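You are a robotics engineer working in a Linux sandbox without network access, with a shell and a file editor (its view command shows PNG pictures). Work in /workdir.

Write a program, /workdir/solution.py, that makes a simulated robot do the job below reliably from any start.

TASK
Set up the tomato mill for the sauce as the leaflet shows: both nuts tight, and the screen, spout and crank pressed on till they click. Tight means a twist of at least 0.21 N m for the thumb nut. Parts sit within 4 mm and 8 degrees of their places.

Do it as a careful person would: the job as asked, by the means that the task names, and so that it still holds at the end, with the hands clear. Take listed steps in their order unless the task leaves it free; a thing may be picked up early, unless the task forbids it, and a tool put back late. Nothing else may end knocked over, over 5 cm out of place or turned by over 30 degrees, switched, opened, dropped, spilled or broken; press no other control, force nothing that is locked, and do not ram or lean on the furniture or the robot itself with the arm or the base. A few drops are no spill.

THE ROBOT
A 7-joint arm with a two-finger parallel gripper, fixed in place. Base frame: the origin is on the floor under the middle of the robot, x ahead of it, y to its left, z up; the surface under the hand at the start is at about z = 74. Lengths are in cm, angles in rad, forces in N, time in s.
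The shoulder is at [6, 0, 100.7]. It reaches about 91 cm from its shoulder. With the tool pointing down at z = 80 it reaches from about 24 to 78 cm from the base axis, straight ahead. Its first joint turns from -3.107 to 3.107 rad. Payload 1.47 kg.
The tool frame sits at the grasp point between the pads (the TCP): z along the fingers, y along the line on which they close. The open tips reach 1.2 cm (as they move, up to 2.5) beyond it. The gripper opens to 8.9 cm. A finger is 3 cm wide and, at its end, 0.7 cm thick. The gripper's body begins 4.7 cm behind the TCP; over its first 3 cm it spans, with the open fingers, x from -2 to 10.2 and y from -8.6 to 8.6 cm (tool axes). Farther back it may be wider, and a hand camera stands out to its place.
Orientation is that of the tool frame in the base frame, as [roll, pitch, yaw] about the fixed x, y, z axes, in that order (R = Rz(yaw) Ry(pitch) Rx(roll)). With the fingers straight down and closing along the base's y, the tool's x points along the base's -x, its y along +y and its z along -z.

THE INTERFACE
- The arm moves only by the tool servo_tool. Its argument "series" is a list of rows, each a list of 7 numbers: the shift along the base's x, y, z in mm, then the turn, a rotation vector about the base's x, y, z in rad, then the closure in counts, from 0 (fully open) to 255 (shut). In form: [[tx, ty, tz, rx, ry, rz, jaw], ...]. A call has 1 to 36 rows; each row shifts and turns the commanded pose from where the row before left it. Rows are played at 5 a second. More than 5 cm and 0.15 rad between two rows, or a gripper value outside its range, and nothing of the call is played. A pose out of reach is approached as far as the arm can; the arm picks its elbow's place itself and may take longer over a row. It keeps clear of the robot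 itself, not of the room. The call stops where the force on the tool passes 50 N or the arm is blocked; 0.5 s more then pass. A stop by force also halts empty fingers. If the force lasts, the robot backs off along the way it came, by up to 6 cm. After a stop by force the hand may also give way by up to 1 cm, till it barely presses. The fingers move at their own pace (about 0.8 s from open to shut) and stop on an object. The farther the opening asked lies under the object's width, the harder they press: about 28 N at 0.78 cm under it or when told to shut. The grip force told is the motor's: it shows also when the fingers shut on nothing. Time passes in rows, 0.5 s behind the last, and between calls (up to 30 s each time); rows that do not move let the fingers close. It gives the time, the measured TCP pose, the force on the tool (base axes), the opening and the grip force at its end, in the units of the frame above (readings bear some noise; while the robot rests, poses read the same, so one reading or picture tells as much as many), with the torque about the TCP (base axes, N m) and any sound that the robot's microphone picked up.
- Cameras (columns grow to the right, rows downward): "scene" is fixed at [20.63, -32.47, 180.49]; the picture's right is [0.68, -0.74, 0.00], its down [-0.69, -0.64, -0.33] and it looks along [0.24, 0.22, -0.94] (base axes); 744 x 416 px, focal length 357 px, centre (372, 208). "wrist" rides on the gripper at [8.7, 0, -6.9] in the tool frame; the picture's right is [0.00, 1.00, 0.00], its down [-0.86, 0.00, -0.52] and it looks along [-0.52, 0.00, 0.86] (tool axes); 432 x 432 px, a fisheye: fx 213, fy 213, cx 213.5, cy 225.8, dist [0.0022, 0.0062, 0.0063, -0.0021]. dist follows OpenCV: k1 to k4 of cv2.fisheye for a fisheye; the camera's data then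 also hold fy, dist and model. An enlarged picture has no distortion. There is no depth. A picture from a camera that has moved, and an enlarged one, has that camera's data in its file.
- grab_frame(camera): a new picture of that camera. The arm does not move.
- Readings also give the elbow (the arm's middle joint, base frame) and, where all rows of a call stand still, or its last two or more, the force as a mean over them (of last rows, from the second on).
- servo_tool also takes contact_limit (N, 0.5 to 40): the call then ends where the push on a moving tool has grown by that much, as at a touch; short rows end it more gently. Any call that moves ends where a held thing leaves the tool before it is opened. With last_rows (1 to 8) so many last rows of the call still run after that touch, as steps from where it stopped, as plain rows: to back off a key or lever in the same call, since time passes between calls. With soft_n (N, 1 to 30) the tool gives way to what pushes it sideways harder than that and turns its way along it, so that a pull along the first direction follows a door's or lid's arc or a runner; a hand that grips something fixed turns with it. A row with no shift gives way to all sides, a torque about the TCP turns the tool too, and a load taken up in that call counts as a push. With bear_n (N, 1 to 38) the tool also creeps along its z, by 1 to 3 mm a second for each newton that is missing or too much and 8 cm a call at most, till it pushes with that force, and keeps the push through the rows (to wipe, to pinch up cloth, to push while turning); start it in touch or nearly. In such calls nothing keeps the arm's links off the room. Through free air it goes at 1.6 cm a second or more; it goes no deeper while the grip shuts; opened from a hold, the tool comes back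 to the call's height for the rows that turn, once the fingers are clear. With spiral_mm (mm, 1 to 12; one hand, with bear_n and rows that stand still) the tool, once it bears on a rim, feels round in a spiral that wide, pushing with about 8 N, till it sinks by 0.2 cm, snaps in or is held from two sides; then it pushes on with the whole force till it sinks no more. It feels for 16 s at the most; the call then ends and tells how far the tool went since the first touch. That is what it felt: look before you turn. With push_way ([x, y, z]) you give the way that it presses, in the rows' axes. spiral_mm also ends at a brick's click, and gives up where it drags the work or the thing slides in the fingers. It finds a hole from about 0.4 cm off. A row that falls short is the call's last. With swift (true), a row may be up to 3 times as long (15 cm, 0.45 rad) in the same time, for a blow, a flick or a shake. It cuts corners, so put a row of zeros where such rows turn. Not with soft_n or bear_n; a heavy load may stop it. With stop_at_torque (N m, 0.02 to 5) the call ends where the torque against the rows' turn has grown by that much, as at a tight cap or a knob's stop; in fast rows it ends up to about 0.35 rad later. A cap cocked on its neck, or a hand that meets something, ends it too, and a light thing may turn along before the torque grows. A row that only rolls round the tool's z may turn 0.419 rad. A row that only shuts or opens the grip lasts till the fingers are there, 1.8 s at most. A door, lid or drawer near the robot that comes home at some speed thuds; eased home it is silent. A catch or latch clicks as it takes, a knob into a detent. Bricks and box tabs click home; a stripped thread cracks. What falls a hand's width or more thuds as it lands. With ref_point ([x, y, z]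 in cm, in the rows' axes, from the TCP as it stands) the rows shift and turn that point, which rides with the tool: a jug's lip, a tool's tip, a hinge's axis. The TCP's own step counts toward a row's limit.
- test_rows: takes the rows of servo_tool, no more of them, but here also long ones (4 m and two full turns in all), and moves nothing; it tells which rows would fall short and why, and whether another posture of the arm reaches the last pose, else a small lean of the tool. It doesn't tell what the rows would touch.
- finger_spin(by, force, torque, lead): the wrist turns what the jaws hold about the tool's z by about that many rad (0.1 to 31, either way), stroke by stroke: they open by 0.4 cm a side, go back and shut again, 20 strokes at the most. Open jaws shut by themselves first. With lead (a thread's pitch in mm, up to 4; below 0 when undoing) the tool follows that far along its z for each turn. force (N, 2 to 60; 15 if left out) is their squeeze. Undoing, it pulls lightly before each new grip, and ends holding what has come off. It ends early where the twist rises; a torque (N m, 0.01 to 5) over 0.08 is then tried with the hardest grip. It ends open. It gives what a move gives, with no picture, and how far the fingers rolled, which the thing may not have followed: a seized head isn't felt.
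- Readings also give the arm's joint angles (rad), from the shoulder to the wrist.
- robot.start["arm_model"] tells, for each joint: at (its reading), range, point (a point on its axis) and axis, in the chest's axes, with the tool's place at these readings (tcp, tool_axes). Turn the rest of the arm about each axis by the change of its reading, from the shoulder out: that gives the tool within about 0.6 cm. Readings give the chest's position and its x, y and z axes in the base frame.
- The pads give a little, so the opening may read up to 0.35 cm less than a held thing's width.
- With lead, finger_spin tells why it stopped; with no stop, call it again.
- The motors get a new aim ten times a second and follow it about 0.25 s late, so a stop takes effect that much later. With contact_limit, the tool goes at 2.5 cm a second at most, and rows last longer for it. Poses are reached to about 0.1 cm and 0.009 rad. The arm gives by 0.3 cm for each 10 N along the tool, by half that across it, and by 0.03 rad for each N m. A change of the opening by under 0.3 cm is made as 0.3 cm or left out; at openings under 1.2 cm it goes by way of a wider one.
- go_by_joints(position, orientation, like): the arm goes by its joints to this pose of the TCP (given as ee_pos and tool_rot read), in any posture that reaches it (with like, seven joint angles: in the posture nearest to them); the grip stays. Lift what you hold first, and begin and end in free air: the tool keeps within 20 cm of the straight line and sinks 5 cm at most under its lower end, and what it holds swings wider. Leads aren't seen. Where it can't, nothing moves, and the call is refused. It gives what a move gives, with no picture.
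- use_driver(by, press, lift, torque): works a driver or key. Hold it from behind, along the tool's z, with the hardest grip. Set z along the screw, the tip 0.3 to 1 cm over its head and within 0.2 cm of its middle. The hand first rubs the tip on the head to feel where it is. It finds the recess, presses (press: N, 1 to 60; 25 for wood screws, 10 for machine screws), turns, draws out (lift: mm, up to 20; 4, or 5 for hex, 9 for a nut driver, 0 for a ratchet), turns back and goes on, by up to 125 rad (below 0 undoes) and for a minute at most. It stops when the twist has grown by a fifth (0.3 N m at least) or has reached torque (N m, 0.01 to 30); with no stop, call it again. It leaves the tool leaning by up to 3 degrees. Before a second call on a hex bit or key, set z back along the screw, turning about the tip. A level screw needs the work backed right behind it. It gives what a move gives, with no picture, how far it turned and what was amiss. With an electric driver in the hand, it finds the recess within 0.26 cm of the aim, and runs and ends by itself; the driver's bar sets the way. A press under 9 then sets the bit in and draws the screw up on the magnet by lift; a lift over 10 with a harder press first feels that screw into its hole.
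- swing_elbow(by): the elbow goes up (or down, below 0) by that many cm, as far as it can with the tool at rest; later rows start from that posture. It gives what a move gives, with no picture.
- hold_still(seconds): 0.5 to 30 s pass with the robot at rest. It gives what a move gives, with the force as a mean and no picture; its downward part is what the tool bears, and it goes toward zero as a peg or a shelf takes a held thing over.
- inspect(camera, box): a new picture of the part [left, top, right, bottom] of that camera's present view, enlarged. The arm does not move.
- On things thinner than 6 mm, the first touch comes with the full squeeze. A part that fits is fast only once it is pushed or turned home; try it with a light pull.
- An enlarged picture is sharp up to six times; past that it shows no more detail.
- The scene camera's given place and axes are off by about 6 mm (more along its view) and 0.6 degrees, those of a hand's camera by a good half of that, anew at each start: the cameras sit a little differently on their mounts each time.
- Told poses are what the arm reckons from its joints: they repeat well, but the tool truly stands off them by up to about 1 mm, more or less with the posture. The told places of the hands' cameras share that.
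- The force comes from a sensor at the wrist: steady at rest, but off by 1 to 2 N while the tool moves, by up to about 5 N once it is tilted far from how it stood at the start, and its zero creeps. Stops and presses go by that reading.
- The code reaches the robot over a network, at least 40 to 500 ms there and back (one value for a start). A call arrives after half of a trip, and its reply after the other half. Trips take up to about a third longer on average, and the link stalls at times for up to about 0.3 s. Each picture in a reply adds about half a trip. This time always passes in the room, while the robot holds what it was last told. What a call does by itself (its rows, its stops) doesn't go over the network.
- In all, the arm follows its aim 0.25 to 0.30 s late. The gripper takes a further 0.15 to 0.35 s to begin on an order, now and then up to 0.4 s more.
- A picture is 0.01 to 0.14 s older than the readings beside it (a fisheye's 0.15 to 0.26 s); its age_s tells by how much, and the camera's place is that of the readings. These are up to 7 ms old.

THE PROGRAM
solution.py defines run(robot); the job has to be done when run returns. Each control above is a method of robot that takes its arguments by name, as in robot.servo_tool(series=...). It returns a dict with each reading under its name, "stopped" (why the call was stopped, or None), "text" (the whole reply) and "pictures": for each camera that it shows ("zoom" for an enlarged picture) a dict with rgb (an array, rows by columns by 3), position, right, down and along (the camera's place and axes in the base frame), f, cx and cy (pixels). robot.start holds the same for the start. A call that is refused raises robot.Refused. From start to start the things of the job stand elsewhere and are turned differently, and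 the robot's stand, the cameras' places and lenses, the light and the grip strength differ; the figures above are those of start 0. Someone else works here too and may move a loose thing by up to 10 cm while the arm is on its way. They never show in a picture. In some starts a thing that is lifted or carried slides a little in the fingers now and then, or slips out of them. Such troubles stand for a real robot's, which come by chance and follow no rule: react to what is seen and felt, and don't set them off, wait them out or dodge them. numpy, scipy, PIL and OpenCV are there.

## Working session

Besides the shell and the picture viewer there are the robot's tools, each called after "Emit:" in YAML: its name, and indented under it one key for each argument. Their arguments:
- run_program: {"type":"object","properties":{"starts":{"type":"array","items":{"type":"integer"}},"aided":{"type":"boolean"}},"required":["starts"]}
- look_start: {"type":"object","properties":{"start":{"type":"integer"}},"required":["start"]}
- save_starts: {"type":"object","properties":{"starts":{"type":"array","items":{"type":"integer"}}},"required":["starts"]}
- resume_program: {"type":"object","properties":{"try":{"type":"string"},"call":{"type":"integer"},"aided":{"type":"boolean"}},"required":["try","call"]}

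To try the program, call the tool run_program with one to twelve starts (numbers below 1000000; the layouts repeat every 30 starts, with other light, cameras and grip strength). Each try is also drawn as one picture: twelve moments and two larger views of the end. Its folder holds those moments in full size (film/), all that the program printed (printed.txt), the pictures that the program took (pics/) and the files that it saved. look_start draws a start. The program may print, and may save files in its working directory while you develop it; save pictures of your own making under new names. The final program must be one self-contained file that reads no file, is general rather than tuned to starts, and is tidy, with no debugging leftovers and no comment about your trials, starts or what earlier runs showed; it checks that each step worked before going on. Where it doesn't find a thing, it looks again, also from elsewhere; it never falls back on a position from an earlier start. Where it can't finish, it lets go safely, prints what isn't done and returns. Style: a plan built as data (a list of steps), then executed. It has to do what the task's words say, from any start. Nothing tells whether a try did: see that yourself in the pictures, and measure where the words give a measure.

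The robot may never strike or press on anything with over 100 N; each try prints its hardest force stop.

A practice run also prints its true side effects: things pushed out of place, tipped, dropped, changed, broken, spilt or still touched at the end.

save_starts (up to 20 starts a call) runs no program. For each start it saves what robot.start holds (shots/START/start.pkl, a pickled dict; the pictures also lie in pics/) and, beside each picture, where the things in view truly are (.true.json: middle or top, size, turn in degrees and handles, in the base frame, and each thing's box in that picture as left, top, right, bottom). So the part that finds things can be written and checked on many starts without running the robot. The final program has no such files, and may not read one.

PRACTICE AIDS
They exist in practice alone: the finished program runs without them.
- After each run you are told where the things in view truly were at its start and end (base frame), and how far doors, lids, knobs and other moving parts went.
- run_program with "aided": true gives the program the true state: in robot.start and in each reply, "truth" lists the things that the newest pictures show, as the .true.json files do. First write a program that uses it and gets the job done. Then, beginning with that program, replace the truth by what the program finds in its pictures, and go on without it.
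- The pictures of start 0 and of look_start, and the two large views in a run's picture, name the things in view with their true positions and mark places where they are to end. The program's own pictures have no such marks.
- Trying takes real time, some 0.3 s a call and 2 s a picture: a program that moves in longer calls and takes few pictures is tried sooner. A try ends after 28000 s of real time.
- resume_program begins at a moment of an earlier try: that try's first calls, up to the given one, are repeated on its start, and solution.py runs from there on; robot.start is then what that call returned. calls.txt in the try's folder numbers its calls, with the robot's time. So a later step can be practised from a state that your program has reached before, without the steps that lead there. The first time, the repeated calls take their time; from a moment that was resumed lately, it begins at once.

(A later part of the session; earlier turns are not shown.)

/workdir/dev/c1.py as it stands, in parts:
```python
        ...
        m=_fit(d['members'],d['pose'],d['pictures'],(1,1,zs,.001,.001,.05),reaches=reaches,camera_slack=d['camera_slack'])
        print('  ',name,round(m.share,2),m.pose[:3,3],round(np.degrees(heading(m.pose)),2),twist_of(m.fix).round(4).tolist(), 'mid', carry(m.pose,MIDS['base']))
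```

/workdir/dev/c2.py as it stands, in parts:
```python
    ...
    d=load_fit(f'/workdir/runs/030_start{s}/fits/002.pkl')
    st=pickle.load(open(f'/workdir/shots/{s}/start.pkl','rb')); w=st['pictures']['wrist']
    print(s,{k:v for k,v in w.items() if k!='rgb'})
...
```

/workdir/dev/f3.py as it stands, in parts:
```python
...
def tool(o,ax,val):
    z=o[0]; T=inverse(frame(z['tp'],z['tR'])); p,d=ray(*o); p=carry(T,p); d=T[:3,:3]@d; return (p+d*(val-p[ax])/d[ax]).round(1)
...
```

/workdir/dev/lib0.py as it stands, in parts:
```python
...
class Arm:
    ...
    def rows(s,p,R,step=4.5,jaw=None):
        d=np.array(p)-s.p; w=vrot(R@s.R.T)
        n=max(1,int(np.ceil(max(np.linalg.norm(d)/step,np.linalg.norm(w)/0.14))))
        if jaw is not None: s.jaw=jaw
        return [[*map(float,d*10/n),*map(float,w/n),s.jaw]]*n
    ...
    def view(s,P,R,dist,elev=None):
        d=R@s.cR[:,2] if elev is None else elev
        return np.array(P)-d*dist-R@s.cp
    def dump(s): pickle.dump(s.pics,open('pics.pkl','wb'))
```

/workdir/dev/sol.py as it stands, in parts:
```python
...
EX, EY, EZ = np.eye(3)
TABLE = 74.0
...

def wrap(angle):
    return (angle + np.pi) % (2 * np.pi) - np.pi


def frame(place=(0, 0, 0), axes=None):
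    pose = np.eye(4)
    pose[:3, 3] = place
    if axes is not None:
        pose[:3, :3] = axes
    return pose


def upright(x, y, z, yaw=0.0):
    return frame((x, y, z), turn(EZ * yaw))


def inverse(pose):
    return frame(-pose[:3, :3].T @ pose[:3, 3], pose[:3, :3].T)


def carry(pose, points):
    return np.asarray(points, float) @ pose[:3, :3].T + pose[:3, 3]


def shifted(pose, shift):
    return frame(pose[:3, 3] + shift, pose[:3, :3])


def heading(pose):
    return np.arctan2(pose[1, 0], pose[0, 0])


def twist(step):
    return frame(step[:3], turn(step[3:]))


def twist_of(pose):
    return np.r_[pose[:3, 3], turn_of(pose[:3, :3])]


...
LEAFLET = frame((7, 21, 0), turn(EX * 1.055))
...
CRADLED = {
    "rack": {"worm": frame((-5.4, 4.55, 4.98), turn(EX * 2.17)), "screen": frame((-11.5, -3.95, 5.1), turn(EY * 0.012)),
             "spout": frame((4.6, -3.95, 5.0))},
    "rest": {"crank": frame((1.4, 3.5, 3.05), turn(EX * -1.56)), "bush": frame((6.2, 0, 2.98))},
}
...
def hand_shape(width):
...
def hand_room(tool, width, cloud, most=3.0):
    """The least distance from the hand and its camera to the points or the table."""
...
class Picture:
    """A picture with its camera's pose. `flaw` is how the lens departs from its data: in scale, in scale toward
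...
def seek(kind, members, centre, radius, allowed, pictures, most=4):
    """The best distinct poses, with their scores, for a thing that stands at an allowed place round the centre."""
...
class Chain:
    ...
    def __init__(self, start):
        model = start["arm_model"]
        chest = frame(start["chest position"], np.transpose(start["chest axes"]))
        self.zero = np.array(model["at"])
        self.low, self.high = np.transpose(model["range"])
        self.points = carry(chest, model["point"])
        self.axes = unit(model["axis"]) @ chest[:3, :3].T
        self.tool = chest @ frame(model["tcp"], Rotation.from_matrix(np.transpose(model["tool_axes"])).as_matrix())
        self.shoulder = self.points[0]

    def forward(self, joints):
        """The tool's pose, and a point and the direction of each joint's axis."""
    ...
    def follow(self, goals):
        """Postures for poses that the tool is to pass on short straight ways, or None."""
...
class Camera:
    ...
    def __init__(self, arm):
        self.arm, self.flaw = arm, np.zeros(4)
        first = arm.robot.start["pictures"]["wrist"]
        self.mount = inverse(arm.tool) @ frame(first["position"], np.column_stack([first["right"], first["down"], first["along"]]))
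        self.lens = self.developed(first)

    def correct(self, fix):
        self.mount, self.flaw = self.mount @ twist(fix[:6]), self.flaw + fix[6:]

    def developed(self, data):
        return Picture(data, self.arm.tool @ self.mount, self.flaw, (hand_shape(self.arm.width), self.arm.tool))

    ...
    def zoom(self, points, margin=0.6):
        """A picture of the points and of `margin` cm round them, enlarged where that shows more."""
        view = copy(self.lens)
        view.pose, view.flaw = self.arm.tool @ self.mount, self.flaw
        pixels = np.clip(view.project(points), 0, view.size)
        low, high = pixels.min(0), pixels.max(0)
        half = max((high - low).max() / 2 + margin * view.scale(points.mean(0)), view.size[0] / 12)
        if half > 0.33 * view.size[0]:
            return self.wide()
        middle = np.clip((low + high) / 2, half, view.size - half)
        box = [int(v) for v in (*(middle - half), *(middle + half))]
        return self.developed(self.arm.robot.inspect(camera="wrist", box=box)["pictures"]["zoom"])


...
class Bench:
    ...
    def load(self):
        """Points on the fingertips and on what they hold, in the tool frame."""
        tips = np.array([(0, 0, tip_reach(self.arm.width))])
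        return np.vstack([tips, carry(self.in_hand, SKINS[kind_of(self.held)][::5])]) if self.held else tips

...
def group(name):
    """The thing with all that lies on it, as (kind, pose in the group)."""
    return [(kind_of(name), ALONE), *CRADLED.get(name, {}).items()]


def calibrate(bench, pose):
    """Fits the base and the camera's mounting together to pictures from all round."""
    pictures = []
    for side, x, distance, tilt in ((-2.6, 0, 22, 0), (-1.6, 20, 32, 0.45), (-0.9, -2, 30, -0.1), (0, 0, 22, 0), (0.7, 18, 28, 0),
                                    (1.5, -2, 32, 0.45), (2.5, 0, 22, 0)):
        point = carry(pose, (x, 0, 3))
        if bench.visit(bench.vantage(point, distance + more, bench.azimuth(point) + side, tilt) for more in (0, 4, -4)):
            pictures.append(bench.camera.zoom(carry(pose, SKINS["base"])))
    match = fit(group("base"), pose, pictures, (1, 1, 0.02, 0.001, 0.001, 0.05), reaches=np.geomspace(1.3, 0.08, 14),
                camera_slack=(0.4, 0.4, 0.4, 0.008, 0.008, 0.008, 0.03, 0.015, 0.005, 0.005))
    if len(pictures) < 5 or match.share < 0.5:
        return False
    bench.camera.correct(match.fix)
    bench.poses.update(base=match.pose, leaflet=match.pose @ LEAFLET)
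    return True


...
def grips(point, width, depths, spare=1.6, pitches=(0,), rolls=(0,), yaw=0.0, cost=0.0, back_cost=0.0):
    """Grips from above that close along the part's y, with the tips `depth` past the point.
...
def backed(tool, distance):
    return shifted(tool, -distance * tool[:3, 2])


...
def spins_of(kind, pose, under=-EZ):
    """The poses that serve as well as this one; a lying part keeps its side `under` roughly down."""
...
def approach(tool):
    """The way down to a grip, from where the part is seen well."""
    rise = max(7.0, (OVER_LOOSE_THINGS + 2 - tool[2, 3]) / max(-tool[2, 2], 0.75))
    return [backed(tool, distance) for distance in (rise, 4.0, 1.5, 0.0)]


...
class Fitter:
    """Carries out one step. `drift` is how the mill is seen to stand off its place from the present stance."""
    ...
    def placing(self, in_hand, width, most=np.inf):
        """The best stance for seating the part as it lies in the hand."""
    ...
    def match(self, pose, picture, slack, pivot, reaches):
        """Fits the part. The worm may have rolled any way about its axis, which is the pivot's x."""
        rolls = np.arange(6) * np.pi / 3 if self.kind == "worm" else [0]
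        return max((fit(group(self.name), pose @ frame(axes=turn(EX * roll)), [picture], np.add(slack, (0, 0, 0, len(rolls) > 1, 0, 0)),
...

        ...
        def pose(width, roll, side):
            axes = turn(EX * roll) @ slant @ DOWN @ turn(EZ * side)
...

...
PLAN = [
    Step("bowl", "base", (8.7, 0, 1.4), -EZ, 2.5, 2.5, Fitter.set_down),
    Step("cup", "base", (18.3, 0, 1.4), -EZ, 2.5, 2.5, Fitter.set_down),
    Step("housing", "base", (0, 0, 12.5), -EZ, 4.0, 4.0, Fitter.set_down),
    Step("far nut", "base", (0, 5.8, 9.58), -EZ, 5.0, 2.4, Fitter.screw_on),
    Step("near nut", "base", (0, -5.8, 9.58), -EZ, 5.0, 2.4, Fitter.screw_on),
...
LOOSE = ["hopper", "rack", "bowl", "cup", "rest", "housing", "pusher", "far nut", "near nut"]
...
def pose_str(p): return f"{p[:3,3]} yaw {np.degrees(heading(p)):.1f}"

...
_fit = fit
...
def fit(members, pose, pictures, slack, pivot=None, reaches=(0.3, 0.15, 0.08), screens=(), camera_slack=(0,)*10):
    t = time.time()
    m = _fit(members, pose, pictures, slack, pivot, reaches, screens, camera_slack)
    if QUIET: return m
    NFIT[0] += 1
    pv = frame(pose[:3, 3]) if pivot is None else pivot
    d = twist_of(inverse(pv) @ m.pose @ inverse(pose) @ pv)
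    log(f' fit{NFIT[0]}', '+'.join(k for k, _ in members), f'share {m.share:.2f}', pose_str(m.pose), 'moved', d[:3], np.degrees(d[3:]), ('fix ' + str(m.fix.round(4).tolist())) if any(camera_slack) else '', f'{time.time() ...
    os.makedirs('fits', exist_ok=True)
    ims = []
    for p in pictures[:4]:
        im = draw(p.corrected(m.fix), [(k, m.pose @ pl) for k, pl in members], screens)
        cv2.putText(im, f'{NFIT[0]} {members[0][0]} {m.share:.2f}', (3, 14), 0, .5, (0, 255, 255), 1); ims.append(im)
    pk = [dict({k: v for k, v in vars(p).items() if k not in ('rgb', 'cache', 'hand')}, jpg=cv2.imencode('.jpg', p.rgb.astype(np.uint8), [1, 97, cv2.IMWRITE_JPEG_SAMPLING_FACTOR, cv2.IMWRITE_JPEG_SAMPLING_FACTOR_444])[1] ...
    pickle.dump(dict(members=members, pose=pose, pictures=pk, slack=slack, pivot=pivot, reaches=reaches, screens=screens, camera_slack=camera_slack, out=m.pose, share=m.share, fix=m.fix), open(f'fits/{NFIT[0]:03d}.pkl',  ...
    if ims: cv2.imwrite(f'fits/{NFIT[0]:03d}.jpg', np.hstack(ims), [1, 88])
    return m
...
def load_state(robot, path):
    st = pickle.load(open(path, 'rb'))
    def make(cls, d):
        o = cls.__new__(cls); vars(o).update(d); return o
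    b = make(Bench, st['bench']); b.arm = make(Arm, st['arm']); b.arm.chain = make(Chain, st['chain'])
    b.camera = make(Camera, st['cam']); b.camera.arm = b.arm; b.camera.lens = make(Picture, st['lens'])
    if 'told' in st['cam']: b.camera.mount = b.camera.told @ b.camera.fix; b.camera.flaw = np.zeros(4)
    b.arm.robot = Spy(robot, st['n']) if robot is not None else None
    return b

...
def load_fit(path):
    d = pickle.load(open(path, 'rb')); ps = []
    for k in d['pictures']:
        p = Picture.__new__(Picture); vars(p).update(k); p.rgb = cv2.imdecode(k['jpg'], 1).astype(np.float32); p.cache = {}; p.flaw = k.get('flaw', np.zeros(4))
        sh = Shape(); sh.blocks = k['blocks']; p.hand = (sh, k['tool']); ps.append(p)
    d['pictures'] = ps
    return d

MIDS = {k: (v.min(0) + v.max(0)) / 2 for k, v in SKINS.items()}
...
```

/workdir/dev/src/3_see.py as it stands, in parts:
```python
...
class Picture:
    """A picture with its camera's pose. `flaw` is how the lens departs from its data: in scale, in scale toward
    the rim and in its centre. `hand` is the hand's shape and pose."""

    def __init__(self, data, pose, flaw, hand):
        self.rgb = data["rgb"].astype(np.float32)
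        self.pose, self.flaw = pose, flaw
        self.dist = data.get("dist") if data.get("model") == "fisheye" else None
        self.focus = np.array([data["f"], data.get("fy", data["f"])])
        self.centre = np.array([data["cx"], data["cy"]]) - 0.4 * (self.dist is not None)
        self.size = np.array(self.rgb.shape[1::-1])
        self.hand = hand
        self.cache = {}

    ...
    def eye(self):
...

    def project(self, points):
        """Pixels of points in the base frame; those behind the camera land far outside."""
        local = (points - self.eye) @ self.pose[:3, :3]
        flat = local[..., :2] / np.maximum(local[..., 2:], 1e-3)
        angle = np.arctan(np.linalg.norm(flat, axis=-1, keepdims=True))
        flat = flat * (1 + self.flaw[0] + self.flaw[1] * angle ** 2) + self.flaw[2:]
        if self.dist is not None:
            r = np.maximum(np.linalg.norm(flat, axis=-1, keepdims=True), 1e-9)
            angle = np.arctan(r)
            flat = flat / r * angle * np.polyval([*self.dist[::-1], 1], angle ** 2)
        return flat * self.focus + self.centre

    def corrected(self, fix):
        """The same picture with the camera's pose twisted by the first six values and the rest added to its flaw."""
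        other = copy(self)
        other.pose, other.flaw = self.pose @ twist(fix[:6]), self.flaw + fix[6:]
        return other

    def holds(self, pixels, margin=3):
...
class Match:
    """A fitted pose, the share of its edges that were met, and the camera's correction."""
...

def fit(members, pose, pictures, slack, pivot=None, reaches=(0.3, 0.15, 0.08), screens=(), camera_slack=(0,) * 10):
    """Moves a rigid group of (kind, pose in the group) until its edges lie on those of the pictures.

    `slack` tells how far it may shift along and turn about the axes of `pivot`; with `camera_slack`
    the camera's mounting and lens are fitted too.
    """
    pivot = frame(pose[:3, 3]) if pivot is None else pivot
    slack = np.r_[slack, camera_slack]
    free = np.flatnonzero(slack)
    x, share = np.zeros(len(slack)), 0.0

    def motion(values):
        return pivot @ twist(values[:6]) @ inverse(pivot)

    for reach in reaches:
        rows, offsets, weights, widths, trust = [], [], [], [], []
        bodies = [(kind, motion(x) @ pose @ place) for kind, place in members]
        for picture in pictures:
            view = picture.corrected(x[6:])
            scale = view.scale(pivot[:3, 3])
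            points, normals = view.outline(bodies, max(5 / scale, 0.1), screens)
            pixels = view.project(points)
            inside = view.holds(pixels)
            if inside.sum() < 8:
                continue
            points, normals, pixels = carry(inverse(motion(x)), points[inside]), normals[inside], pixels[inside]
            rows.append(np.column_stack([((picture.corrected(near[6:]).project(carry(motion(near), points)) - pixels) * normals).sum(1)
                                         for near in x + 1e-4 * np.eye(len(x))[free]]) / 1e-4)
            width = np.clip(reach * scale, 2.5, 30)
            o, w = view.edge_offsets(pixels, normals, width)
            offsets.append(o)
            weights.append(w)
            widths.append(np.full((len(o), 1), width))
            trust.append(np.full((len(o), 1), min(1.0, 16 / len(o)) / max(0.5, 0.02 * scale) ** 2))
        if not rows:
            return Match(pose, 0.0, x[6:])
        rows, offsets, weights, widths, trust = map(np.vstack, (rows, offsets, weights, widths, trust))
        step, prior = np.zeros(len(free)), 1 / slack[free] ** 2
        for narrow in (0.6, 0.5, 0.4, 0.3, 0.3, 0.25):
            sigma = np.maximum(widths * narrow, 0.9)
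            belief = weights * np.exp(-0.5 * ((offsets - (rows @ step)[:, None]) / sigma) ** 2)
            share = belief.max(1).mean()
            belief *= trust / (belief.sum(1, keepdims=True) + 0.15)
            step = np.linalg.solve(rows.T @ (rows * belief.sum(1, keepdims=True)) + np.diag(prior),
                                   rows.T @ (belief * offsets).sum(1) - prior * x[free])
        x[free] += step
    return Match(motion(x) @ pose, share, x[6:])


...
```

```bash
cd /workdir/dev; python3 - <<'EOF'
import pickle,numpy as np
for s in (1,2,4,5):
    w=pickle.load(open(f'/workdir/shots/{s}/start.pkl','rb'))['pictures']['wrist']
    R=np.column_stack([w['right'],w['down'],w['along']]); print(s,abs(R.T@R-np.eye(3)).max())
p='src/3_see.py'; t=open(p).read()
t=t.replace('''    """A picture with its camera's pose. `flaw` is how the lens departs from its data: in scale, in scale toward
    the rim and in its centre. `hand` is the hand's shape and pose."""

    def __init__(self, data, pose, flaw, hand):''','''    """A picture with its camera's pose; `hand` is the hand's shape and pose."""

    def __init__(self, data, pose, hand):''')
t=t.replace("self.pose, self.flaw = pose, flaw","self.pose = pose")
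t=t.replace('''        angle = np.arctan(np.linalg.norm(flat, axis=-1, keepdims=True))
        flat = flat * (1 + self.flaw[0] + self.flaw[1] * angle ** 2) + self.flaw[2:]
''','')
t=t.replace('''    def corrected(self, fix):
        """The same picture with the camera's pose twisted by the first six values and the rest added to its flaw."""
        other = copy(self)
        other.pose, other.flaw = self.pose @ twist(fix[:6]), self.flaw + fix[6:]
        return other
''','''    def taken_from(self, pose):
        other = copy(self)
        other.pose = pose
        return other
''')
t=t.replace("camera_slack=(0,) * 10","camera_slack=(0,) * 6").replace("the camera's mounting and lens are fitted too","the camera's mounting is fitted too")
t=t.replace("view = picture.corrected(x[6:])","view = picture.taken_from(picture.pose @ twist(x[6:]))")
t=t.replace('''            rows.append(np.column_stack([((picture.corrected(near[6:]).project(carry(motion(near), points)) - pixels) * normals).sum(1)
                                         for near in x + 1e-4 * np.eye(len(x))[free]]) / 1e-4)
''','''            nudged = [picture.taken_from(picture.pose @ twist(near[6:])).project(carry(motion(near), points))
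                      for near in x + 1e-3 * np.eye(12)[free]]
            rows.append(((nudged - pixels) * normals).sum(2).T / 1e-3)
''')
t=t.replace("x, share = np.zeros(len(slack)), 0.0","x, share = np.zeros(12), 0.0")
t=t.replace("return Match(pose, 0.0, x[6:])","return Match(pose, 0.0, np.eye(4))").replace("return Match(motion(x) @ pose, share, x[6:])","return Match(motion(x) @ pose, share, twist(x[6:]))")
open(p,'w').write(t)

p='src/4_arm.py'; t=open(p).read()
t=t.replace('''        self.arm, self.flaw = arm, np.zeros(4)
        first = arm.robot.start["pictures"]["wrist"]
        self.mount = inverse(arm.tool) @ frame(first["position"], np.column_stack([first["right"], first["down"], first["along"]]))
''','''        self.arm, first = arm, arm.robot.start["pictures"]["wrist"]
        self.mount = inverse(arm.tool) @ frame(first["position"], squared([first["right"], first["down"], first["along"]]))
''')
t=t.replace('''    def correct(self, fix):
        self.mount, self.flaw = self.mount @ twist(fix[:6]), self.flaw + fix[6:]

''','')
t=t.replace("self.arm.tool @ self.mount, self.flaw, (hand","self.arm.tool @ self.mount, (hand")
t=t.replace('''        view = copy(self.lens)
        view.pose, view.flaw = self.arm.tool @ self.mount, self.flaw
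''','''        view = self.lens.taken_from(self.arm.tool @ self.mount)
''')
t=t.replace('''Rotation.from_matrix(np.transpose(model["tool_axes"])).as_matrix())''','''squared(model["tool_axes"]))''')
t=t.replace('''np.transpose(start["chest axes"]))''','''squared(start["chest axes"]))''')
open(p,'w').write(t)

p='src/1_geom.py'; t=open(p).read()
t=t.replace('''def wrap(angle):''','''def squared(axes):
    """The rotation that has three rounded axes for its columns."""
    return Rotation.from_matrix(np.transpose(axes)).as_matrix()


def wrap(angle):''')
open(p,'w').write(t)

p='src/6_survey.py'; t=open(p).read()
t=t.replace("np.geomspace(1.3, 0.08, 14)","np.geomspace(1.2, 0.08, 10)").replace("(0.4, 0.4, 0.4, 0.008, 0.008, 0.008, 0.03, 0.015, 0.005, 0.005)","(0.4, 0.4, 0.6, 0.008, 0.008, 0.008)")
t=t.replace("bench.camera.correct(match.fix)","bench.camera.mount = bench.camera.mount @ match.fix")
open(p,'w').write(t)
p='src/9_dbg.py'; t=open(p).read()
t=t.replace("(0,)*10","(0,)*6").replace("m.fix.round(4).tolist()","twist_of(m.fix).round(4).tolist()").replace("p.corrected(m.fix)","p.taken_from(p.pose @ m.fix)").replace("; b.camera.flaw = np.zeros(4)","").replace("; p.flaw = k.get('flaw', np.zeros(4))","")
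open(p,'w').write(t)
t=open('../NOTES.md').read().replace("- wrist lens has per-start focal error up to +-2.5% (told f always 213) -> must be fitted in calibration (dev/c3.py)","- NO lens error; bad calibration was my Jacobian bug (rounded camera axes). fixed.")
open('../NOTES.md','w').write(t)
EOF
python3 build.py x1.py
cat > c5.py <<'EOF'
exec(open('/workdir/dev/sol.py').read())
for s in (1,2,3,4,5,6):
    d=load_fit(f'/workdir/runs/030_start{s}/fits/002.pkl'); t=time.time()
    m=_fit(d['members'],d['pose'],d['pictures'],d['slack'],reaches=np.geomspace(1.2,.08,10),camera_slack=(0.4, 0.4, 0.6, 0.008, 0.008, 0.008))
    print(s,round(m.share,3),m.pose[:3,3],twist_of(m.fix).round(4).tolist(),round(time.time()-t,1))
b=load_state(None,'/workdir/runs/030_start4/state_t.pkl')
f=Fitter(b,PLAN[4]); st=f.placing(b.in_hand,b.arm.width); back=inverse(b.poses['base'])
print('tool',carry(back,b.arm.tool[:3,3]),back[:3,:3]@b.arm.tool[:3,2],'goal',carry(back,st.path[0][:3,3]),back[:3,:3]@st.path[0][:3,2],b.arm.joints,st.postures[0])
cloud=b.cloud([b.held])
for lv in (0,2,4,8,12,16): print(lv,hand_room(shifted(b.arm.tool,lv*EZ),b.arm.width,cloud),hand_room(backed(b.arm.tool,lv),b.arm.width,cloud))
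EOF
python3 c5.py
```

```text
1 0.00012546000000000041
2 6.080999999991121e-05
4 8.216999999999253e-05
5 8.706999999999988e-05
1 0.801 [34.13 45.81 74.  ] [-0.3035, 0.2727, 0.0825, -0.0015, -0.0024, -0.0012] 0.4
2 0.791 [52.9  11.9  74.01] [0.5055, -0.0776, 0.5323, 0.0015, 0.0076, 0.0021] 0.4
3 0.719 [39.   40.76 74.01] [-0.1504, 0.0234, 0.0861, 0.0007, -0.0031, -0.0027] 0.4
4 0.796 [34.04 50.82 74.01] [-0.2754, 0.2672, -0.7491, -0.0004, -0.0018, 0.0028] 0.3
5 0.784 [52.9   4.86 74.01] [0.2072, -0.3807, -0.5425, 0.0009, -0.001, 0.0002] 0.4
6 0.757 [ 45.89 -39.01  74.  ] [-0.1008, -0.0803, -0.1516, -0.004, 0.0021, 0.0003] 0.3
tool [-8.18 -4.07  9.2 ] [ 0.39 -0.   -0.92] goal [-0.08 -6.33 17.93] [ 0.1   0.38 -0.92] [ 1.39  0.51 -0.04  1.77 -0.43  1.04 -1.01] [ 1.09  0.   -0.    2.32 -0.28  0.44 -2.6 ]
0 1.679407211223868 1.679407211223868
2 1.056615131427446 1.664859596542385
4 0.6808371690353868 1.6648595965423916
8 1.594625466885075 3.0
12 3.0 3.0
16 3.0 3.0
```

```bash
cd /workdir/dev; cat > c7.py <<'EOF'
exec(open('/workdir/dev/sol.py').read())
b=load_state(None,'/workdir/runs/030_start6/state_t.pkl')
f=Fitter(b,PLAN[5]); cloud=b.cloud(); ch=b.arm.chain
print('shoulder',ch.shoulder, ch.low, ch.high)
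for pitch in (0,.2,-.2,.4,-.4):
  for x in (3.9,2.4):
    for g in grips((x,0,0),4.66,(.9,),1.6,(pitch,)):
        row=''
        for pose in spins_of('worm',b.poses['worm']):
            path=approach(pose@g.tool); room=min(hand_room(t,g.opening,cloud,2) for t in path)
            row+=f" {room:4.1f}{'R' if ch.follow([path[-1]]) else '-'}{'A' if ch.follow([path[0]]) else '-'}"
        pl=f.placing(inverse(g.tool),g.width)
        print(pitch,x,int(g.tool[0,0]<0),row,pl and round(pl.cost,2))
EOF
python3 c7.py
```

```text
shoulder [  6.     0.   100.69] [-3.05 -2.02 -3.05 -0.05 -3.05 -1.66 -3.05] [3.05 2.06 3.05 3.16 3.05 3.11 3.05]
0 3.9 0   0.2--  0.2--  0.3--  0.3--  0.4--  0.6--  0.9--  0.6--  0.4--  0.3-- -0.2-A -0.6-A -1.1RA 1.49
0 3.9 1   0.2--  0.2--  0.3--  0.3--  0.4--  0.6--  0.9--  0.6--  0.4--  0.3-- -0.2-A -0.6-A -1.1RA 1.6
0 2.4 0   0.9--  0.9--  0.9--  0.9--  0.9--  0.9--  0.9--  0.9--  0.9--  0.1-- -0.4-A -0.8RA -1.1RA None
0 2.4 1   0.9--  0.9--  0.9--  0.9--  0.9--  0.9--  0.9--  0.9--  0.9--  0.1-- -0.4-A -0.8RA -1.1RA None
0.2 3.9 0   0.2--  0.2--  0.3--  0.4--  0.5--  0.6--  0.8--  0.6--  0.5--  0.4-- -0.1-- -0.5-- -1.0-- 2.51
0.2 3.9 1   0.2--  0.2--  0.3--  0.4--  0.5--  0.6--  0.8--  0.6--  0.5--  0.4-- -0.1-- -0.5-- -1.0-- 2.67
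0.2 2.4 0   0.9--  0.9--  0.9--  0.9--  0.9--  0.9--  0.9--  0.9--  0.9--  0.3-- -0.2-- -0.6-- -1.0-A None
0.2 2.4 1   0.9--  0.9--  0.9--  0.9--  0.9--  0.9--  0.9--  0.9--  0.9--  0.3-- -0.2-- -0.6-- -1.0-A None
-0.2 3.9 0   0.1--  0.2--  0.3--  0.4--  0.6--  0.8--  0.9--  0.8--  0.6--  0.0-A -0.4RA -0.8RA -1.1RA 5.95
-0.2 3.9 1   0.1--  0.2--  0.3--  0.4--  0.6--  0.8--  0.9--  0.8--  0.6--  0.0-A -0.4RA -0.8RA -1.1RA None
-0.2 2.4 0   0.9--  0.9--  0.9--  0.9--  0.9--  0.9--  0.9--  0.9--  0.5-A -0.0RA -0.4RA -0.9RA -1.1RA None
-0.2 2.4 1   0.9--  0.9--  0.9--  0.9--  0.9--  0.9--  0.9--  0.9--  0.5-A -0.0RA -0.4RA -0.9RA -1.1RA None
0.4 3.9 0   0.1--  0.2--  0.3--  0.4--  0.5--  0.6--  0.8--  0.6--  0.5--  0.3-- -0.1-- -0.5-- -1.0-- 3.51
0.4 3.9 1   0.1--  0.2--  0.3--  0.4--  0.5--  0.6--  0.8--  0.6--  0.5--  0.3-- -0.1-- -0.5-- -1.0-- 3.7
0.4 2.4 0   0.9--  0.9--  0.9--  0.9--  0.9--  0.9--  0.9--  0.9--  0.9--  0.3-- -0.2-- -0.6-- -1.1-- None
0.4 2.4 1   0.9--  0.9--  0.9--  0.9--  0.9--  0.9--  0.9--  0.9--  0.9--  0.3-- -0.2-- -0.6-- -1.1-- None
-0.4 3.9 0   0.2--  0.3--  0.3--  0.5--  0.8--  0.9--  0.9--  0.9-A  0.4RA -0.1RA -0.5RA -0.9RA -1.0RA None
-0.4 3.9 1   0.2--  0.3--  0.3--  0.5--  0.8--  0.9--  0.9--  0.9-A  0.4RA -0.1RA -0.5RA -0.9RA -1.0RA None
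-0.4 2.4 0   0.9--  0.9--  0.9--  0.9--  0.9--  0.9--  0.9--  0.8-A  0.2RA -0.2RA -0.6RA -1.0RA -1.1RA None
-0.4 2.4 1   0.9--  0.9--  0.9--  0.9--  0.9--  0.9--  0.9--  0.8-A  0.2RA -0.2RA -0.6RA -1.0RA -1.1RA None
```

```bash
cd /workdir/dev; for f in t5 t6 t7 t8; do echo "--- $f"; head -c 900 $f.py; done; python3 -c "
import json
for t in json.load(open('/workdir/shots/6/pics/000_scene.true.json'))['things']: print({k:v for k,v in t.items() if k!='box'})" | cut -c1-220
```

```text
--- t5
exec(open('resid.py').read())
from mont import mont
ims=[]
for r in ('010_start0','010_start13'):
    d=load_fit(sorted(glob.glob(f'../runs/{r}/fits/*.pkl'))[-1]); p=d['pictures'][-1]; tool=p.tool
    im=cv2.resize(np.clip(p.rgb[:,:,::-1]*2.5,0,255).astype(np.uint8),None,fx=1.6,fy=1.6,interpolation=cv2.INTER_CUBIC)
    for pose,col in ((p.pose@d['fix'],(0,255,0)),(p.pose,(255,255,0)),(p.told,(0,0,255))):
        p.pose=pose
        pts=[(1.5,0,z) for z in np.arange(tip_reach(0),-2,-.15)]
        for u,v in p.project(carry(tool,pts)): cv2.circle(im,(int((u+.5)*1.6),int((v+.5)*1.6)),1,col,-1)
    ims.append(im)
mont(ims,cols=2)
--- t6
exec(open('resid.py').read())
from mont import mont
ims=[]
for r in ('010_start0','010_start13'):
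    d=load_fit(sorted(glob.glob(f'../runs/{r}/fits/*.pkl'))[-1]); base=d['pose']
    for p in d['pictures'][:6]:
        im=draw(p,[('base',base)]); ims.append(im)
        m=_fit(group('base'),base,[p],(.3,.3,.01,0,0,.01),frame(carry(base,(0,-5.8,11)),p.tool[:3,:3]),(.4,.25,.15,.08,.06))
        P=carry(base,(0,-5.8,11)); print(r,'tool-frame offset',p.tool[:3,:3].T@(carry(m.pose,(0,-5.8,11))-P),'base-frame',carry(m.pose,(0,-5.8,11))-P,np.degrees(heading(m.pose)-heading(base)).round(2),round(m.share,2))
mont(ims,cols=6,scale=.7)
--- t7
exec(open('resid.py').read())
from mont import mont
ims=[]
for r in ('010_start0','010_start13'):
    d2=load_fit(f'../runs/{r}/fits/002.pkl'); d3=load_fit(f'../runs/{r}/fits/003.pkl')
    for sl,rep in (((.4,.4,.4,.008,.008,.008),1),((.4,.4,.4,.008,.008,.008),3),((1,1,1,.02,.02,.02),3)):
        m=_fit(d2['members'],d2['pose'],d2['pictures'],d2['slack'],None,np.repeat(d2['reaches'],rep),camera_slack=sl)
        print(r,pose_str(m.pose),twist_of(m.fix).round(4).tolist(),round(m.share,3))
    ps=d2['pictures']+d3['pictures'][:6]
    for p in ps: p.pose=p.told@m.fix
    f0=m.fix
    m=_fit(d2['members'],m.pose,ps,d2['slack'],None,np.repeat((.4,.25,.15,.1,.08),2),camera_slack=sl); fix=f0@m.fix
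    print(r,'all',pose_str(m.pose),twist_of(fix).round(4).tolist(),round(m.share,3))
    for p in ps:
        p.pose=p.told@fix; P=carry(m.pose,(0,0,9))
        k=_fit(group('base'),m.pose,[p],(.3,.3,--- t8
exec(open('resid.py').read())
QUIET=True
tip=tip_reach(0)
sh=Shape(); sh.bars=[(np.array([1.5,y,tip-1.7]),np.array([1.5,y,tip-.2])) for y in (-.62,.62)]+[(np.array([1.5,-.6,tip-.1]),np.array([1.5,.6,tip-.1]))]
SHAPES['fingers']=sh
for st in (0,13):
    d=load_fit(f'/workdir/runs/010_start{st}/fits/003.pkl'); c=load_fit(f'/workdir/runs/010_start{st}/fits/002.pkl')
    for p in d['pictures']+c['pictures']:
        print((p.told[:3,3]-carry(p.hand[1],(8.7,0,-6.9))).round(2),end=' ')
        p.told[:3,3]=carry(p.hand[1],(8.7,0,-6.9))
    print()
    for label,pics,sl,ns in (('far',c['pictures'],(.4,.4,.4,.008,.008,.008),1),('far+2 close',c['pictures']+d['pictures'][1:5:3],(1.5,1.5,1.5,.03,.03,.03),1),('far+6 close',c['pictures']+d['pictures'][:6],(1.5,1.5,1.5,.03,.03,.03),1)):
        for p in d['pictures']+c['pictures']: p.pose=p.told
        m=_fit(c['members'],c['pose'],pics,c['slack'],re{'name': 'mill housing', 'centre': [67.9, -23.2, 78.3], 'size': [8.7, 14.8, 10.2], 'yaw': -102.0, 'tilt': 90, 'foot_top_z': [74.0, 82.7]}
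{'name': 'mill worm', 'centre': [34.0, -76.8, 79.0], 'size': [4.7, 4.7, 23.0], 'yaw': -69.0, 'tilt': 90, 'foot_top_z': [76.7, 81.3]}
{'name': 'spacer bush', 'centre': [50.0, -21.1, 77.0], 'size': [2.1, 2.2, 1.5], 'yaw': -106.0, 'tilt': 90, 'foot_top_z': [75.9, 78.0]}
{'name': 'hopper', 'centre': [9.3, -67.9, 77.7], 'size': [11.8, 11.8, 7.4], 'yaw': -117.0, 'tilt': 0, 'foot_top_z': [74.0, 81.4]}
{'name': 'tomato pusher', 'centre': [48.9, -27.6, 79.4], 'size': [4.2, 4.2, 10.8], 'yaw': -95.0, 'tilt': 0, 'foot_top_z': [74.0, 84.8]}
{'name': 'pulp bowl', 'centre': [13.7, -52.2, 76.5], 'size': [9.0, 8.8, 5.0], 'yaw': 15.0, 'tilt': 0, 'foot_top_z': [74.0, 79.0]}
{'name': 'skin cup', 'centre': [30.3, -40.8, 76.5], 'size': [5.6, 5.5, 5.0], 'yaw': -141.0, 'tilt': 0, 'foot_top_z': [74.0, 79.0]}
{'name': 'thumb nut', 'centre': [39.2, -11.3, 75.0], 'size': [2.8, 2.8, 2.0], 'yaw': -173.0, 'tilt': 0, 'foot_top_z': [74.0, 76.0]}
{'name': 'thumb nut', 'centre': [34.6, -30.0, 75.0], 'size': [2.8, 2.8, 2.0], 'yaw': -62.0, 'tilt': 0, 'foot_top_z': [74.0, 76.0]}
{'name': 'cone screen', 'centre': [29.2, -68.4, 79.1], 'size': [6.6, 6.6, 12.4], 'yaw': 32.0, 'tilt': 91, 'foot_top_z': [75.7, 82.4]}
{'name': 'skin spout', 'centre': [23.0, -78.6, 79.0], 'size': [3.5, 3.5, 4.2], 'yaw': 48.0, 'tilt': 90, 'foot_top_z': [77.3, 80.7]}
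{'name': 'mill crank', 'centre': [50.6, -12.5, 77.1], 'size': [9.3, 2.4, 7.6], 'yaw': -3.0, 'tilt': 90, 'foot_top_z': [75.8, 78.3]}
```

```bash
cd /workdir/dev; cat > layouts.py <<'EOF'
exec(open('/workdir/dev/sol.py').read())
import json
QUIET=True
def rigid(A,B):
    A,B=np.array(A)[:,:2],np.array(B)[:,:2]; a,b=A-A.mean(0),B-B.mean(0)
    yaw=np.arctan2((a[:,0]*b[:,1]-a[:,1]*b[:,0]).sum(),(a*b).sum()); p=upright(0,0,TABLE,yaw); p[:2,3]=B.mean(0)-p[:2,:2]@A.mean(0); return p
out={}
for s in range(30):
    st=pickle.load(open(f'/workdir/shots/{s}/start.pkl','rb'))
    T=[]
    for c in ('scene','wrist'):
        for t in json.load(open(f'/workdir/shots/{s}/pics/000_{c}.true.json'))['things']:
            if not any(u['name']==t['name'] and np.allclose(u['centre'],t['centre'],atol=.3) for u in T): T.append(t)
    g=lambda k:[t for t in T if t['name'].split()[-1]==k]
    P={}
    tool=frame(st['ee_pos'],Rotation.from_euler('xyz',st['tool_rot']).as_matrix())
    pics=[Picture(d,frame(d['position'],squared([d['right'],d['down'],d['along']])),(hand_shape(8.88),tool)) for d in (st['pictures']['wrist'],st['pictures']['scene'])]
    ms=[]
    for p in pics:
        for sc,pose in seek('base',group('base'),np.array([6,0,0.]),90,lambda q: abs(np.linalg.norm(q[...,:2]-(6,0),axis=-1)-55)<25,[p],2):
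            m=_fit(group('base'),pose,[p],(2,2,.3,.005,.005,.1),reaches=(2,1.5,1,.7,.5,.3)); ms.append((m.share,sc,m.pose))
    sh,sc,b=max(ms,key=lambda m:m[0]); P['base']=upright(*b[:2,3],TABLE,heading(b)); P['leaflet']=P['base']@LEAFLET
    for k in ('bowl','cup','hopper','pusher'):
        if g(k): P[k]=upright(*g(k)[0]['centre'][:2],TABLE)
    for n,t in zip(('far nut','near nut'),g('nut')): P[n]=upright(*t['centre'][:2],TABLE)
    if g('housing'):
        t=g('housing')[0]; q=upright(*t['centre'][:2],TABLE+3.5,np.radians(t['yaw'])); P['housing']=q@frame((1.1,0,0))
    for h,parts in CRADLED.items():
        ks=[k for k in parts if g(k)]
        if len(ks)>1:
            P[h]=rigid([carry(parts[k],MIDS[k]) for k in ks],[g(k)[0]['centre'] for k in ks])
            for k in parts: P[k]=P[h]@parts[k]
    out[s]=P; back=inverse(P['base'])
    print(s,f'{sh:.2f} {sc:.2f}',pose_str(P['base']),'missing',[k for k in LOOSE if k not in P],'worm r',np.linalg.norm(carry(P['worm'],(3.9,0,0))[:2]-(6,0)).round(1) if 'worm' in P else '', 'rack',carry(back,P['rack'][:3,3])[:2].round(0) if 'rack' in P else '',round(np.degrees(wrap(heading(P['rack'])-heading(P['base'])))) if 'rack' in P else '',flush=True)
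pickle.dump(out,open('layouts.pkl','wb'))
EOF
time python3 layouts.py
```

```text
0 0.70 0.33 [53.04  4.97 74.  ] yaw -74.7 missing [] worm r 70.8 rack [40.  3.] 2
1 0.79 0.32 [33.82 46.23 74.  ] yaw -29.6 missing [] worm r 74.1 rack [39.  5.] 7
2 0.74 0.37 [52.94 11.51 74.  ] yaw -75.4 missing [] worm r 68.4 rack [38.  4.] 3
3 0.71 0.28 [39.88 40.17 74.  ] yaw -29.8 missing [] worm r 80.1 rack [38. 11.] 17
4 0.69 0.34 [35.24 50.49 74.  ] yaw -29.1 missing [] worm r 77.1 rack [37.  6.] 9
5 0.77 0.29 [53.34  4.69 74.  ] yaw -74.5 missing [] worm r 70.1 rack [38.  2.] 0
6 0.80 0.34 [ 45.64 -39.13  74.  ] yaw -119.2 missing [] worm r 81.2 rack [39.  4.] -2
7 0.75 0.29 [39.11 46.63 74.  ] yaw -29.8 missing [] worm r 78.2 rack [40.  3.] -3
8 0.80 0.34 [38.85 45.91 74.  ] yaw -30.0 missing [] worm r 76.3 rack [39.  2.] 0
9 0.75 0.26 [53.59 11.15 74.  ] yaw -74.9 missing [] worm r 77.0 rack [40. 14.] 21
10 0.79 0.29 [52.48  4.74 74.  ] yaw -74.4 missing [] worm r 71.4 rack [39.  4.] 1
11 0.74 0.16 [38.32 46.04 74.  ] yaw -29.1 missing [] worm r 76.3 rack [40.  2.] -1
12 0.65 0.30 [39.37 45.91 74.  ] yaw -29.7 missing [] worm r 78.3 rack [38.  5.] 2
13 0.70 0.34 [59.47 11.68 74.  ] yaw -74.3 missing [] worm r 75.1 rack [39.  3.] -7
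14 0.73 0.29 [37.87 47.19 74.  ] yaw -29.6 missing [] worm r 78.0 rack [41.  3.] -6
15 0.77 0.32 [33.39 45.73 74.  ] yaw -29.3 missing [] worm r 72.5 rack [39.  3.] -4
16 0.79 0.30 [52.71  4.59 74.  ] yaw -74.3 missing [] worm r 70.9 rack [40.  3.] 3
17 0.75 0.33 [34.36 50.7  74.  ] yaw -30.2 missing [] worm r 78.4 rack [37.  9.] 13
18 0.76 0.33 [52.34 33.9  74.  ] yaw -74.3 missing [] worm r 71.0 rack [39. 11.] 12
19 0.73 0.31 [33.68 50.65 74.  ] yaw -30.0 missing [] worm r 74.2 rack [39.  2.] 0
20 0.74 0.31 [39.87 51.51 74.  ] yaw -30.0 missing [] worm r 79.9 rack [38.  3.] 7
21 0.74 0.32 [60.5  10.93 74.  ] yaw -74.4 missing [] worm r 74.8 rack [37.  3.] -2
22 0.69 0.28 [52.43 11.5  74.  ] yaw -74.4 missing [] worm r 67.0 rack [39.  2.] 0
23 0.76 0.39 [43.74 40.8  74.  ] yaw -30.1 missing [] worm r 79.6 rack [39.  3.] 0
24 0.77 0.35 [38.82 40.74 74.  ] yaw -29.8 missing [] worm r 74.3 rack [39.  2.] 0
25 0.68 0.33 [29.71 52.77 74.  ] yaw -29.4 missing [] worm r 71.3 rack [39.  2.] 4
26 0.70 0.31 [39.03 40.42 74.  ] yaw -29.5 missing [] worm r 76.4 rack [39.  5.] 2
27 0.71 0.32 [32.87 45.23 74.  ] yaw -29.7 missing [] worm r 71.8 rack [40.  3.] 0
28 0.71 0.28 [34.44 51.35 74.  ] yaw -30.6 missing [] worm r 76.5 rack [40.  4.] -8
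29 0.73 0.32 [53.55  5.22 74.  ] yaw -74.3 missing [] worm r 71.3 rack [40.  3.] 2
real	7m57.711s
user	7m55.716s
sys	0m1.801s
```

```bash
cd /workdir/dev; cat > c7.py <<'EOF'
exec(open('/workdir/dev/sol.py').read())
b=load_state(None,'/workdir/runs/030_start6/state_t.pkl')
f=Fitter(b,PLAN[5]); cloud=b.cloud(); others=b.cloud(['worm']); ch=b.arm.chain
for pitch in (-.2,-.3,-.4,-.5,-.6):
  for x in (4.3,4.8,5.3,5.8,6.3):
    for depth in (.9,.5):
        g=grips((x,0,0),4.66,(depth,),1.2,(pitch,))[0]
        pl=f.placing(inverse(g.tool),g.width)
        if not pl: continue
        row=''
        for pose in spins_of('worm',b.poses['worm'])[6:12]:
            path=approach(pose@g.tool); room=min(hand_room(t,g.opening,cloud,2) for t in path); room=min(room,hand_room(path[-1],g.width,others,2))
            row+=f" {room:4.1f}{'R' if ch.follow([path[-1]]) else '-'}"
        print(pitch,x,depth,row,pl and round(pl.cost,2))
# reach against elbow limit
for el in (.6,.5,.4,.3,.2,.1):
    best=0
    for j1 in np.linspace(0,1.6,161):
        q=np.array([0,j1,0,el,0,0,0.]); 
        for j5 in np.linspace(-1.6,3.1,48):
            q[5]=j5; p=ch.forward(q)[0]
            if p[2,2]<-.998 and abs(p[2,3]-80)<.6: best=max(best,p[0,3]-6)
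    print(el,best)
EOF
python3 c7.py
```

```text
-0.2 4.3 0.9   0.6-  0.3-  0.0- -0.2- -0.3R -0.6R 1.23
-0.2 4.3 0.5   0.7-  0.7-  0.4-  0.2- -0.1R -0.5R 1.23
-0.2 4.8 0.9   0.5-  0.2- -0.1- -0.3- -0.3R -0.5R 0.61
-0.2 4.8 0.5   0.7-  0.6-  0.3-  0.1- -0.2R -0.4R 0.61
-0.2 5.3 0.9   0.4-  0.1- -0.2- -0.3- -0.3R -0.5R 0.41
-0.2 5.3 0.5   0.7-  0.5-  0.2- -0.0- -0.3R -0.4R 0.41
-0.2 5.8 0.9   0.3-  0.0- -0.3- -0.3- -0.3- -0.4R 0.32
-0.2 5.8 0.5   0.7-  0.4-  0.1- -0.1- -0.3R -0.4R 0.31
-0.2 6.3 0.9   0.2- -0.1- -0.3- -0.3- -0.3- -0.3R 0.32
-0.2 6.3 0.5   0.6-  0.3-  0.0- -0.2- -0.3- -0.3R 0.29
-0.3 4.3 0.9   0.7-  0.4-  0.2- -0.1R -0.3R -0.7R 2.83
-0.3 4.3 0.5   0.7-  0.7-  0.6-  0.2R -0.2R -0.6R 2.22
-0.3 4.8 0.9   0.5-  0.3-  0.0- -0.3R -0.3R -0.6R 1.15
-0.3 4.8 0.5   0.7-  0.7-  0.4-  0.1R -0.2R -0.5R 1.07
-0.3 5.3 0.9   0.4-  0.1- -0.1- -0.3- -0.3R -0.5R 0.75
-0.3 5.3 0.5   0.7-  0.5-  0.3- -0.0R -0.3R -0.4R 0.75
-0.3 5.8 0.9   0.2- -0.0- -0.3- -0.3- -0.3R -0.5R 0.71
-0.3 5.8 0.5   0.6-  0.4-  0.1- -0.2- -0.3R -0.4R 0.6
-0.3 6.3 0.9   0.1- -0.2- -0.3- -0.3- -0.3R -0.4R 0.72
-0.3 6.3 0.5   0.5-  0.2- -0.0- -0.3- -0.3R -0.4R 0.61
-0.4 4.3 0.5   0.7-  0.7-  0.6R  0.1R -0.2R -0.7R 6.4
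-0.4 4.8 0.9   0.5-  0.3-  0.1- -0.2R -0.3R -0.7R 6.86
-0.4 4.8 0.5   0.7-  0.7-  0.5-  0.2R -0.2R -0.6R 3.53
-0.4 5.3 0.9   0.3-  0.1- -0.1- -0.3R -0.3R -0.6R 1.85
-0.4 5.3 0.5   0.7-  0.5-  0.3-  0.0R -0.3R -0.6R 1.85
-0.4 5.8 0.9   0.2- -0.1- -0.3- -0.3R -0.3R -0.5R 1.63
-0.4 5.8 0.5   0.6-  0.3-  0.1- -0.2R -0.3R -0.5R 1.24
-0.4 6.3 0.9  -0.0- -0.3- -0.3- -0.3R -0.3R -0.5R 1.58
-0.4 6.3 0.5   0.4-  0.1- -0.1- -0.3R -0.3R -0.5R 1.23
-0.5 6.3 0.9  -0.2- -0.3- -0.3- -0.3R -0.3R -0.7R 3.17
-0.5 6.3 0.5   0.2-  0.0- -0.2R -0.3R -0.3R -0.5R 2.76
0.6 72.55093899126014
0.5 73.78889435071478
0.4 72.63430126037393
0.3 73.55385557231492
0.2 72.07418474867472
0.1 72.67546569228587
```

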